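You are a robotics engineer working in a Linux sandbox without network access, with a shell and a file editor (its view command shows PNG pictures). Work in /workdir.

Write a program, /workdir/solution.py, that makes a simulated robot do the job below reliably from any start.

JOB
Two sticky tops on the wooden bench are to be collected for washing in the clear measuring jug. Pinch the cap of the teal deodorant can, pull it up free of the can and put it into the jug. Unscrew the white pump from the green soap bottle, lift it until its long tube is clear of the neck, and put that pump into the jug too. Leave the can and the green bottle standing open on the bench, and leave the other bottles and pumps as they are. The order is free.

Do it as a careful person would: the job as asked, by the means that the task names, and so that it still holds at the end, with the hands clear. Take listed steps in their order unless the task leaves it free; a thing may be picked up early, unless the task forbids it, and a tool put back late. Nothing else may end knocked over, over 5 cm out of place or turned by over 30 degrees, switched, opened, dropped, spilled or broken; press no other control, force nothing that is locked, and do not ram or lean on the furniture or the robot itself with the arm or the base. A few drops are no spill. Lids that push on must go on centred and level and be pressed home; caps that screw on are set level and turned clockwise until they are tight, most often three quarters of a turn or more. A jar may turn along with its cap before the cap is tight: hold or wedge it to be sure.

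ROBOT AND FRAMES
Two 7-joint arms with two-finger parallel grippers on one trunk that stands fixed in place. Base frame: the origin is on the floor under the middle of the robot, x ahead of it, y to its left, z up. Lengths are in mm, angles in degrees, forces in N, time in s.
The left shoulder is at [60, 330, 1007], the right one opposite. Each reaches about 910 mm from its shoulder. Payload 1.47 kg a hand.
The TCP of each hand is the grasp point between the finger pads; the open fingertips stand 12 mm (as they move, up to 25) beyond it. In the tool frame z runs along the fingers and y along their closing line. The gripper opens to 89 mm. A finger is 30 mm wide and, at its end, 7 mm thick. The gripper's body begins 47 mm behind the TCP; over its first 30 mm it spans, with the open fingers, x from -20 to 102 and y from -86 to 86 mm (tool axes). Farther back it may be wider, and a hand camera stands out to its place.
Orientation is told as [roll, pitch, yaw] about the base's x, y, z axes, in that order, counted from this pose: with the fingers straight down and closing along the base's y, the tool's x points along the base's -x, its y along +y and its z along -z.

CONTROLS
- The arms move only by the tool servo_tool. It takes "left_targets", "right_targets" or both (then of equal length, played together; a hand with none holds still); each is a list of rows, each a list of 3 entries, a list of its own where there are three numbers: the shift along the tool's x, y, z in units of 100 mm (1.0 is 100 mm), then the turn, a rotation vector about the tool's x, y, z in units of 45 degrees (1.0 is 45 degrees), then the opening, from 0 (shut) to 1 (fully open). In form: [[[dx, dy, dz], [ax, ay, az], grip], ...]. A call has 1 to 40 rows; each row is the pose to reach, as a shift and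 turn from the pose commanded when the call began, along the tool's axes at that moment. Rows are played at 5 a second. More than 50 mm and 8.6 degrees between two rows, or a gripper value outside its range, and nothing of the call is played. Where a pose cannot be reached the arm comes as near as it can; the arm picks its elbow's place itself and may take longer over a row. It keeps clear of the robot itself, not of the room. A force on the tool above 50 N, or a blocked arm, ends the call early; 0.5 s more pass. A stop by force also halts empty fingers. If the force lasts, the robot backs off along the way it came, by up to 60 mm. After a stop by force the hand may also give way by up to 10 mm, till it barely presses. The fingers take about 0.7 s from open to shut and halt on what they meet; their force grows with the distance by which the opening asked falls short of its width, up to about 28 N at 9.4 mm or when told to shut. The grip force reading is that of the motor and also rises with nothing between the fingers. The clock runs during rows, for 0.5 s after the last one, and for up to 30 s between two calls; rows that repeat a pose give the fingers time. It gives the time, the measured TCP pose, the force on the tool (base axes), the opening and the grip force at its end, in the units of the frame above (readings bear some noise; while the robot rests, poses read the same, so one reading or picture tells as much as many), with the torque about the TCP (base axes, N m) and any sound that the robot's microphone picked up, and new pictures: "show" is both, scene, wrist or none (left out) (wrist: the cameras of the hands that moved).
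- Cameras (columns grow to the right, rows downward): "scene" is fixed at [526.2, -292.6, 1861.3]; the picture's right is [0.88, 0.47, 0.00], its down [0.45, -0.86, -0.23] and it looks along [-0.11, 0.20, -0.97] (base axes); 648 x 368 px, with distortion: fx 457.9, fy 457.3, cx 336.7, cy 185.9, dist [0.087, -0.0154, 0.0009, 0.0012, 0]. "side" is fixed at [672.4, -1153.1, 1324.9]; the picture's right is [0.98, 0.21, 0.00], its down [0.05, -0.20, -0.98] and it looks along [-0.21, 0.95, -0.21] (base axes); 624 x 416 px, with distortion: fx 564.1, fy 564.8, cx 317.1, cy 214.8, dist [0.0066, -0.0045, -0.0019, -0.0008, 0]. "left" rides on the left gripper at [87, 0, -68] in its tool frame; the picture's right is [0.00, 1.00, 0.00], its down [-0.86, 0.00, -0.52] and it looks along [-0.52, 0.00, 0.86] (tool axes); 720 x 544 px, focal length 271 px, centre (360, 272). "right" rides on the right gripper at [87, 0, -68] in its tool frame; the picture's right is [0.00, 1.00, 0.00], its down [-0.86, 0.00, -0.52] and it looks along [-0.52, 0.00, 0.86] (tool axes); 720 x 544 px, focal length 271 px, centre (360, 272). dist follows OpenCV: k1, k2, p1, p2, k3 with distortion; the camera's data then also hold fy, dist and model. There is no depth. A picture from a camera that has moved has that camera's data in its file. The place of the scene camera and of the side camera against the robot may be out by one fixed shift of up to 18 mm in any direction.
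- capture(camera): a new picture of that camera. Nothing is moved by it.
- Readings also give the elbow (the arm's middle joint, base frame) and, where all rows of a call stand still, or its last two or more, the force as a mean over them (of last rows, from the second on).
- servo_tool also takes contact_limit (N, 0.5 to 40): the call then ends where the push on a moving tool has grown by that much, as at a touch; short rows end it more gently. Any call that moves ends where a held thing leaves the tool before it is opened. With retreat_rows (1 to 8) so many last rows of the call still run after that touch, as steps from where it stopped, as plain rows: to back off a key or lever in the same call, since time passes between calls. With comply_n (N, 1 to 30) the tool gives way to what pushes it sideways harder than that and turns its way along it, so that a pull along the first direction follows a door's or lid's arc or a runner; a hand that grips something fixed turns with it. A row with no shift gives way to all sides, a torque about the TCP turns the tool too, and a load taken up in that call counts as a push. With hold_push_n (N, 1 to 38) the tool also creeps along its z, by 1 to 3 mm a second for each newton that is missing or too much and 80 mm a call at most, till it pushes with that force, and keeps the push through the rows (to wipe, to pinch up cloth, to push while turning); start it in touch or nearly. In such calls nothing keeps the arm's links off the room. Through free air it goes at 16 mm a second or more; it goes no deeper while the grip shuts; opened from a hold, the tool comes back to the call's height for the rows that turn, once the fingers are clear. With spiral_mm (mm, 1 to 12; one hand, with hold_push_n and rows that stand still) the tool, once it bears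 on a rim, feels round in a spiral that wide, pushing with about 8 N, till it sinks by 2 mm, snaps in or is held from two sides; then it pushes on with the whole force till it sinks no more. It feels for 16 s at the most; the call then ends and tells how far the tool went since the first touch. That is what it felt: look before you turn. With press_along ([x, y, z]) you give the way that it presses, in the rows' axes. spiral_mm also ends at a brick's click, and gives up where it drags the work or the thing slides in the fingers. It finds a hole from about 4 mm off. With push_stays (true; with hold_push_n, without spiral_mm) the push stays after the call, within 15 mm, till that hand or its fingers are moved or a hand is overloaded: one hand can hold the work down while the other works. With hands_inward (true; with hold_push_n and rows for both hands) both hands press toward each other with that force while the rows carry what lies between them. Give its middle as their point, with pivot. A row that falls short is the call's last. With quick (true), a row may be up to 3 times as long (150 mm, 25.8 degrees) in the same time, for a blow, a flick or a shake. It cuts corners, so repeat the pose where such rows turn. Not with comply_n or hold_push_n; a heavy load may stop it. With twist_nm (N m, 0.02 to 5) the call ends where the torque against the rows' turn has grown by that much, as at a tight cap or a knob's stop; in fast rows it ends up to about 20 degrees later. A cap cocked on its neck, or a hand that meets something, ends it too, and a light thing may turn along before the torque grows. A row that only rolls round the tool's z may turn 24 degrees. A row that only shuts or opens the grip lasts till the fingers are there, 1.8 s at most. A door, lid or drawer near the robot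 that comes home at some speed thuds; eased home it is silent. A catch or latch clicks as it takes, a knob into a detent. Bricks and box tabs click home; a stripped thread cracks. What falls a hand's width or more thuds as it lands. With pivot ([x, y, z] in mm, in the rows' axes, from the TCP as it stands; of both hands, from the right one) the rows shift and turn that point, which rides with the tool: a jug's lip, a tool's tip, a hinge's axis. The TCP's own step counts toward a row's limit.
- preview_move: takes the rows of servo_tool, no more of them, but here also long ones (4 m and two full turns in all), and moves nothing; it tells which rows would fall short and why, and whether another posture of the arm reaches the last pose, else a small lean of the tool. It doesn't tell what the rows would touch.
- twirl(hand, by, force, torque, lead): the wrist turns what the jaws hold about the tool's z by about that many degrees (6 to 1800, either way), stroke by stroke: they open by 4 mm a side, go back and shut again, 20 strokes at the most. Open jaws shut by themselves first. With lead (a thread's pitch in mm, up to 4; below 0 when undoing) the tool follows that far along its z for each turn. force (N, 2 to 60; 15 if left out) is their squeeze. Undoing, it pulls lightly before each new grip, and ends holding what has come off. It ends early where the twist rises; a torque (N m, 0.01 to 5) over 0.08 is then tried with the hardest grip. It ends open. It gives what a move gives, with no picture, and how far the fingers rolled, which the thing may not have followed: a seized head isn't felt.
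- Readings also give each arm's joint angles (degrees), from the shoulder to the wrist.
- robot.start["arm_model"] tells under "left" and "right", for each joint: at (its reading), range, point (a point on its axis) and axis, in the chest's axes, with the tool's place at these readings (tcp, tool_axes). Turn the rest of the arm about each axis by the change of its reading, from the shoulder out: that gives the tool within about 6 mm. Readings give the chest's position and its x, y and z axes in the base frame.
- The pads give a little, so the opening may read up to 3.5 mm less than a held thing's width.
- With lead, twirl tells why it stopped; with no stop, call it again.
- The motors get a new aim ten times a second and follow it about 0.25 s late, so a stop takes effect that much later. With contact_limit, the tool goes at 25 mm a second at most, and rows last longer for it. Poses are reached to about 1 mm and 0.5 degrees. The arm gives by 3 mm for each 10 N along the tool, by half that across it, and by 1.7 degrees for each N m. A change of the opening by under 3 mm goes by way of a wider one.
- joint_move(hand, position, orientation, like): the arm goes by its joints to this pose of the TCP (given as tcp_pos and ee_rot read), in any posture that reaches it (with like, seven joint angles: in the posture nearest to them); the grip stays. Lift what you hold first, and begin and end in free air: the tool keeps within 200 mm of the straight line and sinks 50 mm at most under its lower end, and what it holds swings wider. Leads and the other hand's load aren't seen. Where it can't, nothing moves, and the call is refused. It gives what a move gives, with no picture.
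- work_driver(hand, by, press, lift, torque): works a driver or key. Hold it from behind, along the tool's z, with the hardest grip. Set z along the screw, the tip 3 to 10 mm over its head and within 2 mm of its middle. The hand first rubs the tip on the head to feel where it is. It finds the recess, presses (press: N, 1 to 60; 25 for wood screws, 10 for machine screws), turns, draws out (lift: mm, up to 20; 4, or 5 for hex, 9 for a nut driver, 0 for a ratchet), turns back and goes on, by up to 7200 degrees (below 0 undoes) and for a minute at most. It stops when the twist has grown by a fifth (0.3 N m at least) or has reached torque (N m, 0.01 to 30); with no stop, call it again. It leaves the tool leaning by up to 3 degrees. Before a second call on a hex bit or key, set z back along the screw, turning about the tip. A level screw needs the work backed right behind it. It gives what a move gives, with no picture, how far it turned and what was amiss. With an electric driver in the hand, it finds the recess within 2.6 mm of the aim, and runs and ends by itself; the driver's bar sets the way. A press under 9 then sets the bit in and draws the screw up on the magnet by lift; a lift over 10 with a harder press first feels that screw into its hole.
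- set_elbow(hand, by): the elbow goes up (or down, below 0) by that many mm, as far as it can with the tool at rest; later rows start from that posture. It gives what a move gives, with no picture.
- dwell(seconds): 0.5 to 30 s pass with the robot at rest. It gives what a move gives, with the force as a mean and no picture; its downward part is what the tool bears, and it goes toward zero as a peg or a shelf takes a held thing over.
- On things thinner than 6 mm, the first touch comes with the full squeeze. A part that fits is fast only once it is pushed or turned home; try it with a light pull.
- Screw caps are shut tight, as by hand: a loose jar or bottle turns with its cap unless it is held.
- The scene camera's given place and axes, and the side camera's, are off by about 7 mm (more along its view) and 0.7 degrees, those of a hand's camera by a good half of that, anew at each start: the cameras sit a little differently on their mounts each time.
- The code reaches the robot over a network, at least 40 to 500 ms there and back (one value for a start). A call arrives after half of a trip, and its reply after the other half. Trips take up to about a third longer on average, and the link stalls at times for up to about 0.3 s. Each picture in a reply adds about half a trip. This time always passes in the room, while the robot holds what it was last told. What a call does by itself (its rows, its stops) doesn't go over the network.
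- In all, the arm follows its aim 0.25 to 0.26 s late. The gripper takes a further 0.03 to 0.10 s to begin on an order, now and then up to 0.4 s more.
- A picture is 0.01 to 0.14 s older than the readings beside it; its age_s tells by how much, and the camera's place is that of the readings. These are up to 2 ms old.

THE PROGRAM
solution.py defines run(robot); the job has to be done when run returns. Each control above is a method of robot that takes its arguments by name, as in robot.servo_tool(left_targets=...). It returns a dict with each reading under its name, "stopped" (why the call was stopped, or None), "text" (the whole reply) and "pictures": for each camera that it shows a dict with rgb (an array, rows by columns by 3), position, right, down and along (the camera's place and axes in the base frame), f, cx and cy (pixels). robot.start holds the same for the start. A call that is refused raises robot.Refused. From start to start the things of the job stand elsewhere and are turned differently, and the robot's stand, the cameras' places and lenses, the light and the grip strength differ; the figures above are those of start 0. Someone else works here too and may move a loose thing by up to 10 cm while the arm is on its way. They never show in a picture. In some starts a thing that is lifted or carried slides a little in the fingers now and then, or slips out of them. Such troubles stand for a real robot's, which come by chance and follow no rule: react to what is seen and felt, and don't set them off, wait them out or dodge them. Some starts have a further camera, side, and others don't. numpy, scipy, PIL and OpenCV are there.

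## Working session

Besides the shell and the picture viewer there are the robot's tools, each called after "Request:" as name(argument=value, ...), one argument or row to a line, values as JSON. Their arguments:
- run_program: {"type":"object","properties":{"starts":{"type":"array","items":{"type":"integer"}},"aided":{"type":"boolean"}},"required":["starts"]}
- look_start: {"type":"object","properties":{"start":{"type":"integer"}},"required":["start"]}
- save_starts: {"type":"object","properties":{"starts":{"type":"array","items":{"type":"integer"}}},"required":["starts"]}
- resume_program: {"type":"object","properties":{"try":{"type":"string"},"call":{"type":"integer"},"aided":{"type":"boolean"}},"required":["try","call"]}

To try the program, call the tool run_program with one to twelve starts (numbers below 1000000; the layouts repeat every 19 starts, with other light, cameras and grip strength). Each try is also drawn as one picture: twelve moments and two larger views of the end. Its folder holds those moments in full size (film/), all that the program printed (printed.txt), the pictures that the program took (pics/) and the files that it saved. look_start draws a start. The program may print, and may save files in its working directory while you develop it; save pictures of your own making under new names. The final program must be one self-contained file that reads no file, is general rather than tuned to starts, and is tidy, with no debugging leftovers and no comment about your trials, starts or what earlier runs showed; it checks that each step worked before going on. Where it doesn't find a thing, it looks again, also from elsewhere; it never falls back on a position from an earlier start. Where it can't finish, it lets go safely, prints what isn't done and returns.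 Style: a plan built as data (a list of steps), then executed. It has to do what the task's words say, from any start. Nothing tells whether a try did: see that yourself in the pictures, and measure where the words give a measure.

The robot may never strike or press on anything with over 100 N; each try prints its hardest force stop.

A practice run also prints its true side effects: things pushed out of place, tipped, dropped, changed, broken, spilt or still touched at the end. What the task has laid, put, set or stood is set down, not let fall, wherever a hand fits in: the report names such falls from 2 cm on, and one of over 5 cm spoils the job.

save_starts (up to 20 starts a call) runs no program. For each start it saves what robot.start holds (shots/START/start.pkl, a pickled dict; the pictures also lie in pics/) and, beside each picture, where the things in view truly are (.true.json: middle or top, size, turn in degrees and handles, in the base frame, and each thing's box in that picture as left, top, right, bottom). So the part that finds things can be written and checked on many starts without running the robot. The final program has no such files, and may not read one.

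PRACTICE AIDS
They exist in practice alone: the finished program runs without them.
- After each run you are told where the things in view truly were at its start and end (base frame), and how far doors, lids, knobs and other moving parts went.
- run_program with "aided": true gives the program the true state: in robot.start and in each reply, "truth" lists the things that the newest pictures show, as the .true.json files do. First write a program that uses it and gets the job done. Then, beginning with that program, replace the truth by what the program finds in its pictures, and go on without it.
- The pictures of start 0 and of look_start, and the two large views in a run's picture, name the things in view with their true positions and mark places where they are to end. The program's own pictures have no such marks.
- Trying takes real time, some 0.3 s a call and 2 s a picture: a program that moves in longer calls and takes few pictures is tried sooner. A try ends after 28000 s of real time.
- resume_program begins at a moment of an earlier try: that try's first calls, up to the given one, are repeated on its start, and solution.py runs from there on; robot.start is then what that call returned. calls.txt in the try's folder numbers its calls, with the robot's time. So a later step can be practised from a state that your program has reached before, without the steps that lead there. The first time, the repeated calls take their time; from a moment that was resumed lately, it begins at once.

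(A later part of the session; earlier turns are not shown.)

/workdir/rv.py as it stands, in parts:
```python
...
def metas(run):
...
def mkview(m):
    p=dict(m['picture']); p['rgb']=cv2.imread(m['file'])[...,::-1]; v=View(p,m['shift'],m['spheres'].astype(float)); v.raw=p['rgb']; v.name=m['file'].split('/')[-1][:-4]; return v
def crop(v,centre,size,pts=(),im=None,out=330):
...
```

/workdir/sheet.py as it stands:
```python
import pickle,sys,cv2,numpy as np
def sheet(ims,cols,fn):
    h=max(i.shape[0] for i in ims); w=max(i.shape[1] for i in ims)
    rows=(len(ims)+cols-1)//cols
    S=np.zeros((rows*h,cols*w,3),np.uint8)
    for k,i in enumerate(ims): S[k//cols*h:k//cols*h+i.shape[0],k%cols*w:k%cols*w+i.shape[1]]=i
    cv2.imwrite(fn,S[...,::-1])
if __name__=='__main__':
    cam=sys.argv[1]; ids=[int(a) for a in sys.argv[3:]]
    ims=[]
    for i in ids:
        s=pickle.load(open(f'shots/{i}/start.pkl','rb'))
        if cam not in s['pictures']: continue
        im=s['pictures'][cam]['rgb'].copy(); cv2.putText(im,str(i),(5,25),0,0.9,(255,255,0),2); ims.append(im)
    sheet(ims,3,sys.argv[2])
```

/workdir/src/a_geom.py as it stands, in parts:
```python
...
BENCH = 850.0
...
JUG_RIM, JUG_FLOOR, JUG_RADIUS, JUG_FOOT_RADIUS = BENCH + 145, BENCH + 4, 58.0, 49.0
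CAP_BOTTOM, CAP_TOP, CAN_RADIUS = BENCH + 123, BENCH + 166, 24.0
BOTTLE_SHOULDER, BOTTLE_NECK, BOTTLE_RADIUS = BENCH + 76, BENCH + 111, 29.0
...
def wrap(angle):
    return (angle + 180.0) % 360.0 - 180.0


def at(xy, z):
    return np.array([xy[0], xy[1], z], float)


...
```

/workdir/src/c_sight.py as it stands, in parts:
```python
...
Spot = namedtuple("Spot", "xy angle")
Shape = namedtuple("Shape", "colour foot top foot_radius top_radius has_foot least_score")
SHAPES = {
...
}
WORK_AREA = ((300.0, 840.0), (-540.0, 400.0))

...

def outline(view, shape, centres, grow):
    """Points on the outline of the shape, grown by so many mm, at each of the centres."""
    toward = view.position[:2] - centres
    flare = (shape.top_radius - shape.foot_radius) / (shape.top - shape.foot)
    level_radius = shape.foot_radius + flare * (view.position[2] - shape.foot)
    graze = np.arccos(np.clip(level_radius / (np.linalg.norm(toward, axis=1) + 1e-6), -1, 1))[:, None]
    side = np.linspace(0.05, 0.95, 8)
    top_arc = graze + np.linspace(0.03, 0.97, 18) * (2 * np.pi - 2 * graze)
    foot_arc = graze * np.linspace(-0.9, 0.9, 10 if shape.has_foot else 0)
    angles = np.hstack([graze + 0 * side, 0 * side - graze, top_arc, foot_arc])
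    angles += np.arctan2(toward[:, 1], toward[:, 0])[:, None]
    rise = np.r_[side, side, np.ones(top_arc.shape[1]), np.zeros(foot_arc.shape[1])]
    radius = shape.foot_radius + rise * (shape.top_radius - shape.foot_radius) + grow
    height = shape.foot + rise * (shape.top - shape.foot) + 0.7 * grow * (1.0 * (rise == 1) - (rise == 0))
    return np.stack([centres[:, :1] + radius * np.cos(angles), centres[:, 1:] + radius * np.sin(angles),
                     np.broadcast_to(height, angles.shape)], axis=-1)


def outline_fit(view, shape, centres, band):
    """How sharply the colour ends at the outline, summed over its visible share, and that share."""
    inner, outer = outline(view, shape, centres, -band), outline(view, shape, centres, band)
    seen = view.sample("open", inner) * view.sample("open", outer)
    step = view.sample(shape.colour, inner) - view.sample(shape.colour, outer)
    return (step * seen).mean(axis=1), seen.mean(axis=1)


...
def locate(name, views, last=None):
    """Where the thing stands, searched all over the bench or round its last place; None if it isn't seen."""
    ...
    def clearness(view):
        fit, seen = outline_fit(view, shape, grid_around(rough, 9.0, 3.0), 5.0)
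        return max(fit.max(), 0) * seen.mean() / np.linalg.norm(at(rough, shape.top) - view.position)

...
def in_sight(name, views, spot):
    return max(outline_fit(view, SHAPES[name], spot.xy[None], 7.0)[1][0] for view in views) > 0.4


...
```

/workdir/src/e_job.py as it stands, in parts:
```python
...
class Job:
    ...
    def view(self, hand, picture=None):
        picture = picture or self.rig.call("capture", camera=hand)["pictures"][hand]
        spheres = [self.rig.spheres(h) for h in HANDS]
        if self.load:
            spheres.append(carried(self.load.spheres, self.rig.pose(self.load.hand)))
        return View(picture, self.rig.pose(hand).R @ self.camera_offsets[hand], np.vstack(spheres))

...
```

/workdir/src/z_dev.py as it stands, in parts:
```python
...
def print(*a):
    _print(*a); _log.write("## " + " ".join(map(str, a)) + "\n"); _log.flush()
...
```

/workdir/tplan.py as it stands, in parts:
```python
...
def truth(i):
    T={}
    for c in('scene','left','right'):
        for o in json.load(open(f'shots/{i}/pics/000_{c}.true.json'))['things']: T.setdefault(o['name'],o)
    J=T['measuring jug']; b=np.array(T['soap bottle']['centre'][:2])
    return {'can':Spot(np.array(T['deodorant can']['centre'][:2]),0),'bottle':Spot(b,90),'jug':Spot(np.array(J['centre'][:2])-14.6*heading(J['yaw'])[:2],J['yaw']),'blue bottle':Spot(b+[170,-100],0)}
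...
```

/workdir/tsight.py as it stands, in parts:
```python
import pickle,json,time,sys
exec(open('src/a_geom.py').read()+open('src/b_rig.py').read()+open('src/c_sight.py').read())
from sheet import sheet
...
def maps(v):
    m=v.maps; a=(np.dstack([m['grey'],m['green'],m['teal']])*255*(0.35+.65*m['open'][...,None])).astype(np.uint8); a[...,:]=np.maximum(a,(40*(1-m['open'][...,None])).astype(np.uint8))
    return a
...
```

View /workdir/v/a.png

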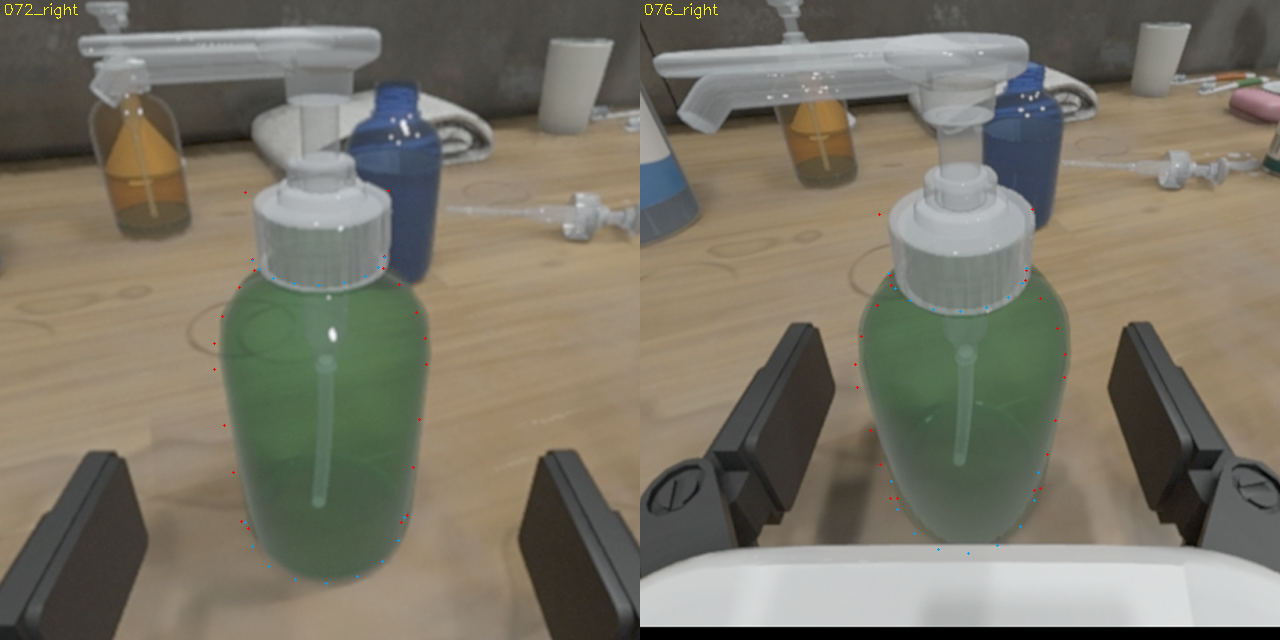

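```bash
cd /workdir && python3 - <<'E'
p='src/c_sight.py'; s=open(p).read()
a=s.index('Shape = namedtuple'); b=s.index('WORK_AREA =')
s=s[:a]+'''# An outline has two sides, each from foot to top (radius, height), and arcs of level circles. An arc lies on the
# near or the far side of the axis, and its way (outward, upward) leads out of the colour.
Shape = namedtuple("Shape", "colour foot top arcs least_score")
Arc = namedtuple("Arc", "radius height near way count")
BOTTLE_SIDES = (BOTTLE_RADIUS - 0.8, BENCH + 6), (BOTTLE_RADIUS - 0.8, BOTTLE_SHOULDER + 2)
BOTTLE_FOOT = Arc(BOTTLE_RADIUS - 1.5, BENCH + 2, True, (1, -0.7), 10)
SHAPES = {
    "can": Shape("teal", (CAN_RADIUS, CAP_BOTTOM + 3), (CAN_RADIUS - 0.5, CAP_TOP - 2),
                 [Arc(CAN_RADIUS - 0.5, CAP_TOP - 2, False, (1, 0.7), 18)], 0.45),
    "bottle": Shape("green", *BOTTLE_SIDES, [BOTTLE_FOOT, Arc(16.3, BOTTLE_NECK - 13, True, (-0.6, 1), 10)], 0.45),
    "jug": Shape("grey", (JUG_FOOT_RADIUS, BENCH), (JUG_RADIUS, JUG_RIM),
                 [Arc(JUG_RADIUS, JUG_RIM, False, (1, 0.7), 18), Arc(JUG_FOOT_RADIUS, BENCH, True, (1, -0.7), 10)], 0.3),
    "blue bottle": Shape("blue", *BOTTLE_SIDES, [BOTTLE_FOOT], 0.45),
}
'''+s[b:]
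a=s.index('def outline('); b=s.index('def outline_fit(')
s=s[:a]+'''def outline(view, shape, centres, grow):
    """Points on the outline of the shape, grown by so many mm, at each of the centres."""
    toward = view.position[:2] - centres
    flare = (shape.top[0] - shape.foot[0]) / (shape.top[1] - shape.foot[1])
    level_radius = shape.foot[0] + flare * (view.position[2] - shape.foot[1])
    graze = np.arccos(np.clip(level_radius / (np.linalg.norm(toward, axis=1) + 1e-6), -1, 1))[:, None]
    side = np.linspace(shape.foot, shape.top, 10)[1:-1] + [grow, 0]
    angles, profile = [graze * np.ones(8), -graze * np.ones(8)], [side, side]
    for arc in shape.arcs:
        spread = np.linspace(-0.92, 0.92, arc.count)
        angles.append(graze * spread if arc.near else np.pi + (np.pi - graze) * spread)
        profile.append(np.tile(np.array([arc.radius, arc.height]) + grow * np.array(arc.way), (arc.count, 1)))
    angles = np.hstack(angles) + np.arctan2(toward[:, 1], toward[:, 0])[:, None]
    radius, height = np.vstack(profile).T
    return np.stack([centres[:, :1] + radius * np.cos(angles), centres[:, 1:] + radius * np.sin(angles),
                     np.broadcast_to(height, angles.shape)], axis=-1)


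'''+s[b:]
s=s.replace("at(rough, shape.top) -","at(rough, shape.top[1]) -")
open(p,'w').write(s)
E
cat > tviews.py <<'E'
from rv import *
from tplan import truth
for run in sys.argv[2:]:
    st=int(run.split('start')[1]); T=truth(st%19); M=metas(run); print(run)
    for m in M:
        v=mkview(m); out=[]
        for n in sys.argv[1].split(','):
            if not in_sight(n,[v],T[n]): continue
            s=locate(n,[v],T[n]); d=np.linalg.norm(at(T[n].xy,950)-v.position); fit,seen=outline_fit(v,SHAPES[n],T[n].xy[None],7.)
            out.append(f"{n} d{d:.0f} s{seen[0]:.1f} f{fit[0]/seen[0]:.2f} "+('None' if s is None else f"{s.xy-T[n].xy} {wrap(s.angle-T[n].angle):.0f}"))
        if out: print('  ',v.name,' | '.join(out))
E
python3 tviews.py bottle,jug 007_start0 007_start2 | cut -c1-120; python3 tsight.py | cut -d'|' -f2,4 | head -19
```

```text
007_start0
   000_left bottle d471 s1.0 f0.95 [-2.  1.] 6 | jug d450 s1.0 f0.66 [-5.  4.] 0
   000_right bottle d586 s1.0 f0.94 [-0.  1.] 3 | jug d478 s1.0 f0.69 [-2. -1.] 0
   005_left bottle d609 s1.0 f0.90 [-2.  4.] 0
   006_right jug d629 s0.5 f0.88 [-3. -5.] -12
   009_left bottle d609 s1.0 f0.90 [-2.  4.] 0
   010_right bottle d591 s1.0 f0.89 [1. 2.] 0 | jug d465 s0.8 f0.44 [ 3. -1.] 162
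   012_left bottle d609 s1.0 f0.90 [-2.  4.] 0
   013_right bottle d565 s1.0 f0.86 [ 1. -0.] 3 | jug d434 s0.9 f0.51 [ 3. -2.] 3
   015_left bottle d609 s1.0 f0.90 [-2.  4.] 0
   016_right bottle d528 s1.0 f0.80 [ 1. -0.] -180 | jug d384 s0.5 f0.54 [ 4. -3.] 0
   019_left bottle d609 s1.0 f0.90 [-2.  5.] 0
   020_right bottle d483 s1.0 f0.83 [ 1. -2.] 0
   045_right jug d629 s0.5 f0.87 [-2. -5.] -12
   047_left bottle d320 s1.0 f0.91 [-2. -4.] 0 | jug d202 s0.8 f0.50 [ 1. -2.] 174
   049_right jug d629 s0.5 f0.89 [-3. -5.] -12
   056_left bottle d319 s1.0 f0.91 [-1. -3.] 0 | jug d202 s0.9 f0.49 [ 1. -2.] 0
   057_right jug d629 s0.5 f0.89 [-2. -5.] -12
   061_left bottle d609 s1.0 f0.90 [-1.  4.] 3
   062_right jug d629 s0.5 f0.87 [-3. -5.] -12
   065_left bottle d609 s1.0 f0.91 [-2.  5.] 0
   066_right bottle d306 s1.0 f0.73 [ 4. -4.] 6
   068_left bottle d609 s1.0 f0.91 [-2.  5.] 0
   069_right bottle d244 s1.0 f0.76 [ 4. -4.] 6
   071_left bottle d609 s0.9 f0.89 [-1.  4.] 0
   072_right bottle d127 s1.0 f0.88 [ 1. -1.] -27
   075_left bottle d609 s0.5 f0.80 [ 2. -2.] 6
   076_right bottle d88 s1.0 f0.77 [ 2. -2.] -9
   140_left bottle d274 s1.0 f0.62 [ 1. -1.] 72 | jug d397 s0.6 f0.47 [3. 6.] 57
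   141_right jug d629 s0.6 f0.89 [-2. -4.] -12
   143_left jug d249 s1.0 f0.39 [1. 1.] 0
   144_right jug d629 s0.6 f0.91 [-2. -4.] -12
   151_left jug d247 s1.0 f0.44 [1. 1.] 0
   152_right jug d629 s0.6 f0.91 [-2. -4.] -12
007_start2
   000_left bottle d494 s1.0 f0.98 [3. 2.] 3 | jug d488 s1.0 f0.74 [-1.  2.] 2
   000_right bottle d587 s1.0 f0.96 [1. 2.] 0 | jug d435 s1.0 f0.77 [-1.  0.] -1
   005_left bottle d540 s1.0 f0.94 [ 4. -2.] 0 | jug d730 s0.5 f0.82 [1. 4.] -28
   006_right jug d652 s0.7 f0.64 [ 1. -6.] -7
   009_left bottle d540 s1.0 f0.95 [ 4. -2.] 0 | jug d730 s0.5 f0.83 [2. 3.] -28
   010_right bottle d649 s1.0 f0.91 [5. 8.] -3 | jug d417 s1.0 f0.66 [3. 4.] 2
   012_left bottle d540 s1.0 f0.95 [ 4. -2.] 0 | jug d730 s0.5 f0.83 [2. 3.] -28
   013_right bottle d617 s1.0 f0.75 [ 6. 10.] -3 | jug d372 s1.0 f0.62 [5. 7.] 2
   016_left bottle d540 s1.0 f0.94 [ 4. -2.] 0 | jug d730 s0.5 f0.82 [1. 4.] -28
   017_right bottle d581 s1.0 f-0.01 None | jug d310 s1.0 f0.20 None
   019_left bottle d540 s1.0 f0.94 [ 4. -2.] 0 | jug d730 s0.5 f0.83 [2. 3.] -28
   021_right bottle d522 s1.0 f0.14 None | jug d253 s1.0 f0.18 None
   044_left jug d294 s0.5 f0.65 [ 1. -3.] -1
   045_right jug d652 s0.7 f0.66 [-0. -6.] -7
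   047_left jug d201 s0.8 f0.39 [ 0. -3.] -1
   048_right jug d652 s0.6 f0.66 [-0. -8.] -46
   056_left bottle d415 s1.0 f0.93 [-1. -2.] 159 | jug d202 s0.9 f0.50 [ 0. -2.] -1
   057_right jug d652 s0.7 f0.67 [ 1. -6.] -7
   061_left bottle d540 s1.0 f0.95 [ 4. -2.] 0 | jug d730 s0.5 f0.79 [1. 6.] -28
   062_right jug d652 s0.7 f0.66 [ 1. -5.] -7
   065_left bottle d539 s1.0 f0.95 [ 4. -2.] 0
   066_right bottle d306 s1.0 f0.82 [6. 3.] 0
   068_left bottle d540 s1.0 f0.95 [ 4. -2.] 0
   069_right bottle d248 s1.0 f0.82 [5. 3.] 0
   072_left bottle d540 s1.0 f0.94 [ 4. -2.] 0 | jug d730 s0.4 f0.79 [2. 4.] -28
   073_right bottle d125 s1.0 f0.93 [5. 2.] -9
   075_left bottle d540 s0.7 f0.94 [ 3. -1.] 0 | jug d730 s0.4 f0.79 [2. 4.] 179
   076_right bottle d84 s1.0 f0.78 [4. 2.] -9
   168_left bottle d268 s1.0 f0.63 [ 1. -0.] 144
   169_right jug d652 s0.7 f0.68 [-0. -7.] -49
   171_left jug d274 s0.9 f-0.22 [-14.  21.] -70
   172_right jug d652 s0.7 f0.66 [-0. -7.] -49
   173_left jug d274 s0.9 f-0.25 [-0. 19.] -163
   174_right jug d652 s0.7 f0.67 [-0. -7.] -49
   176_left jug d282 s0.8 f0.43 [3. 7.] -163
   177_right jug d652 s0.7 f0.68 [-0. -7.] -49
   182_left jug d278 s0.8 f0.33 [19. 16.] -154
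   183_right jug d652 s0.7 f0.68 [-0. -7.] -49
   185_left jug d282 s0.8 f0.45 [0. 9.] -82
   186_right jug d652 s0.7 f0.67 [-0. -7.] -49
   191_left jug d278 s0.8 f0.41 [19. 13.] -154
   192_right jug d652 s0.7 f0.67 [-0. -7.] -49
   194_left jug d281 s0.8 f0.43 [1. 9.] -169
   195_right jug d652 s0.7 f0.67 [-0. -7.] -49
 bottle [-1.9  2. ] 3 sc 0.86/0.32 | blue bottle [ 5.9 -0.9] 0 sc 0.56/0.43 1.6s
 bottle [2.  3.4] 0 sc 0.81/0.32 | blue bottle [28.   0.5] 0 sc 0.52/0.38 1.6s
 bottle [3.  2.1] 3 sc 0.88/0.31 | blue bottle [8.  2.7] 0 sc 0.74/0.39 1.6s
 bottle [2.3 1. ] 0 sc 0.89/0.30 | blue bottle [24.1 -1.9] 0 sc 0.54/0.37 1.6s
 bottle [5.1 3.1] -6 sc 0.87/0.30 | blue bottle [12.2  3.7] 0 sc 0.76/0.55 1.7s
 bottle [4.4 2.8] 6 sc 0.83/0.31 | blue bottle [29.   1.3] 0 sc 0.65/0.33 1.7s
 bottle [4.8 1.7] 6 sc 0.80/0.37 | blue bottle [14.7 -4. ] 0 sc 0.54/0.39 1.6s
 bottle [5.8 0.6] 9 sc 0.80/0.32 | blue bottle None sc 0.41/0.33 1.6s
 bottle [8.6 0.3] 15 sc 0.78/0.31 | blue bottle [3.8 4.4] 0 sc 0.51/0.33 1.7s
 bottle [3.7 1.7] 6 sc 0.83/0.38 | blue bottle None sc 0.42/0.39 1.6s
 bottle [2.3 1. ] 0 sc 0.86/0.32 | blue bottle None sc 0.42/0.42 1.5s
 bottle [2.3 2.1] 0 sc 0.87/0.25 | blue bottle [8.7 4.8] 0 sc 0.53/0.27 1.6s
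 bottle [ 5.8 -0.7] 12 sc 0.69/0.31 | blue bottle None sc 0.36/0.29 1.6s
 bottle [3. 1.] 3 sc 0.68/0.33 | blue bottle [9.4 0.9] 0 sc 0.72/0.47 1.6s
 bottle [3.7 1.7] 3 sc 0.81/0.30 | blue bottle None sc 0.29/0.29 1.7s
 bottle [0.9 1. ] 0 sc 0.88/0.31 | blue bottle [29.   2.3] 0 sc 0.67/0.41 1.6s
 bottle [ 2.3 -0.7] 6 sc 0.85/0.31 | blue bottle [ 7.3 -1.5] 0 sc 0.64/0.31 1.5s
 bottle [2.7 0.6] 0 sc 0.87/0.29 | blue bottle [11.2  1.2] 0 sc 0.53/0.37 1.5s
 bottle [-0.5 -1.5] -3 sc 0.86/0.31 | blue bottle [ 7.3 -0.9] 0 sc 0.69/0.39 1.5s
```

```bash
cd /workdir && python3 - <<'E'
from rv import *
from tplan import truth
ims=[];ims2=[]
for run,names in (('007_start2',('047_left','171_left','176_left')),('007_start0',('140_left',))):
  T=truth(int(run[-1]))
  for m in metas(run):
    if m['file'].split('/')[-1][:-4] in names:
        v=mkview(m); xy=T['jug'].xy; P=[outline(v,SHAPES['jug'],xy[None],0)]
        ims.append(crop(v,at(xy,930),170,P)); ims2.append(crop(v,at(xy,930),170,P,v.maps['grey']*(v.maps['open'])+0.15*(1-v.maps['open'])))
sheet(ims+ims2,4,'v/a.png')
E
sed -n '/put the pump/,$p' runs/007_start2/log.txt | grep -v capture | sed 's/ M [^ ]* / /; s/servo //' | cut -c1-120 | head -24;  sed -n '/put the pump/,$p' runs/007_start1/log.txt | grep -v capture | sed 's/ M [^ ]* / /; s/servo //' | cut -c1-120 | head -30; grep "TRUE lid" runs/007_start[12]/log.txt | tail -12
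```

```text
## put the pump into the jug
      SEEN bottle 501.7,230.7 -126; jug 459.1,-58.7 -147; blue bottle 679.1,127.9 0
139 t258 l p 460.9,-50.1,1128.7 r 0,14,-90 F 0.1,-1.5,0.6 w 30.9 q 39,36,21,39,-22,117,139 | 0,1,-0 w 88.2 
      TRUE soap pump 461,-39,1071 yaw 91.0 tilt 12
      SEEN jug 458.5,-34.7 99; blue bottle 677.6,132.9 0
## Setback: the jug stands elsewhere now.
## leave the bottle standing
## put the pump into the jug
      SEEN jug 459.3,-33.4 -78; blue bottle 677.5,132.9 0
144 t263 l p 460.6,-24.1,1129.6 r 0,14,-90 F -0.2,0.1,0.1 w 30.9 q 34,28,22,53,-20,112,139 | 1,-0,-0 w 88.2 
      TRUE soap pump 461,-13,1071 yaw 91.0 tilt 12
      SEEN jug 462.2,-45.5 99; blue bottle 677.4,137.1 0
147 t265 l p 462.3,-35.6,1130.6 r 0,14,-90 F 0.3,-0.4,-0.8 w 30.9 q 36,32,21,47,-21,114,139 | -1,-0,0 w 88.2 
      TRUE soap pump 462,-25,1072 yaw 91.0 tilt 12
148 t271 l p 461.9,-35.8,1010.2 r 0,14,-90 F -1.0,-0.6,0.1 w 30.9 q 31,24,21,79,-17,90,143 | 0,0,-0 w 88.2 ["stopped in 
      TRUE soap pump 462,-25,952 yaw 91.0 tilt 12
## Setback: the left hand was stopped on its way (stopped in row 26 (left hand): the force on the tool changed by as muc
149 t273 l p 463.1,-40.3,1130.2 r 0,14,-90 F -0.2,0.5,-1.0 w 30.9 q 38,33,19,44,-20,115,138 | 0,1,-0 w 88.2 
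      TRUE soap pump 463,-29,1072 yaw 91.0 tilt 12
## leave the bottle standing
## put the pump into the jug
      SEEN jug 476.2,-37.0 108; blue bottle 676.6,132.8 0
152 t276 l p 476.9,-30.4,1131.2 r 0,14,-90 F 0.0,0.3,0.1 w 30.9 q 38,34,18,42,-21,116,136 | 0,0,-0 w 88.2 
      TRUE soap pump 477,-19,1073 yaw 91.0 tilt 12
## put the pump into the jug
      SEEN bottle 551.4,126.4 -114; jug 565.6,-29.2 126; blue bottle 730.0,29.2 0
119 t199 l p 565.5,-36.9,1128.9 r 0,-14,-90 F -0.4,-0.8,0.2 w 30.8 q 33,28,-3,55,13,90,122 | 0,-0,-0 w 89.0 
      TRUE soap pump 566,-51,1073 yaw -91.0 tilt 13
      SEEN bottle 552.1,138.5 -129; jug 568.5,-30.5 132; blue bottle 722.8,25.8 0
122 t200 l p 568.0,-37.5,1129.0 r 0,-14,-90 F -0.3,-0.7,0.7 w 30.8 q 33,29,-3,53,13,90,122 | 0,0,1 w 89.0 
123 t206 l p 567.9,-37.8,1009.7 r 0,-14,-90 F 0.0,0.2,0.9 w 30.8 q 34,24,-2,81,14,68,117 | -0,0,-0 w 89.0 ["stopped in r
      TRUE soap pump 568,-53,954 yaw -91.0 tilt 13
## Setback: the left hand was stopped on its way (stopped in row 26 (left hand): the force on the tool changed by as muc
124 t208 l p 569.1,-37.8,1131.4 r 0,-14,-90 F 0.5,0.0,1.2 w 30.8 q 32,30,-2,51,13,91,122 | -0,-1,-1 w 89.0 
      TRUE soap pump 569,-52,1075 yaw -91.0 tilt 13
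## leave the bottle standing
## put the pump into the jug
      SEEN bottle 551.4,137.9 -129; jug 567.8,-29.7 132; blue bottle 721.4,32.3 0
127 t211 l p 569.2,-37.8,1131.3 r 0,-14,-90 F 0.6,-0.3,-0.3 w 30.8 q 32,30,-2,52,13,91,122 | -1,0,0 w 89.0 
      SEEN bottle 552.1,139.4 -129; jug 567.8,-29.6 132; blue bottle 722.1,32.4 0
130 t213 l p 568.7,-36.1,1131.1 r 0,-14,-90 F -0.3,-0.5,1.0 w 30.8 q 32,30,-2,52,13,91,122 | -0,0,0 w 89.0 
131 t219 l p 568.0,-37.4,993.4 r 0,-14,-90 F 0.0,-0.2,-0.1 w 30.8 q 34,24,-2,83,14,66,117 | 0,0,0 w 89.0 
      TRUE lid 570,-40,878 yaw 178.0 tilt 90
      TRUE soap pump 568,-52,937 yaw -91.0 tilt 13
132 t222 l p 568.1,-36.8,970.4 r 0,-14,-90 F -0.3,0.0,-0.7 w 30.8 q 34,25,-2,86,14,63,116 | 0,-1,-0 w 89.0 
      TRUE lid 570,-32,878 yaw 178.0 tilt 90
      TRUE soap pump 568,-51,914 yaw -91.0 tilt 13
133 t224 l p 568.2,-36.7,970.8 r -0,-14,-90 F 0.6,-0.6,-1.1 w 40.4 q 33,25,-2,86,15,62,116 | 0,-0,-0 w 89.0 
      TRUE lid 570,-15,878 yaw 175.0 tilt 90
      TRUE soap pump 566,-38,901 yaw -94.0 tilt 40
134 t225 l p 568.8,-37.4,1130.5 r -0,-14,-90 F 0.4,0.7,0.6 w 39.9 q 32,30,-2,52,13,91,122 | -0,-1,0 w 89.0 
137 t229 joint l p 350.7,479.7,1270.1 r 0,0,-50 F -0.7,-0.3,-0.1 w 40.4 q -30,-16,2,81,0,115,102 | 2,-1,0 w 89.0 
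138 t232 l p 349.9,480.3,1270.0 r 0,0,-50 F 0.4,0.0,0.2 w 88.8 q -30,-16,2,81,0,115,102 | -0,1,0 w 89.0 
## {'cap': 'in the jug', 'pump': 'in the jug'}
runs/007_start1/log.txt:      TRUE lid 570,-40,878 yaw 178.0 tilt 90
runs/007_start1/log.txt:      TRUE lid 570,-32,878 yaw 178.0 tilt 90
runs/007_start1/log.txt:      TRUE lid 570,-15,878 yaw 175.0 tilt 90
runs/007_start2/log.txt:      TRUE lid 355,-203,994 yaw 7.0 tilt 0
runs/007_start2/log.txt:      TRUE lid 358,-204,994 yaw 6.0 tilt 1
runs/007_start2/log.txt:      TRUE lid 359,-203,1038 yaw 6.0 tilt 0
runs/007_start2/log.txt:      TRUE lid 355,-203,1099 yaw 6.0 tilt 0
runs/007_start2/log.txt:      TRUE lid 393,-133,1100 yaw 6.0 tilt 0
runs/007_start2/log.txt:      TRUE lid 459,-58,1045 yaw -2.0 tilt 20
runs/007_start2/log.txt:      TRUE lid 457,-59,974 yaw -2.0 tilt 20
runs/007_start2/log.txt:      TRUE lid 457,-59,951 yaw -2.0 tilt 20
runs/007_start2/log.txt:      TRUE lid 458,-30,875 yaw -4.0 tilt 0
```

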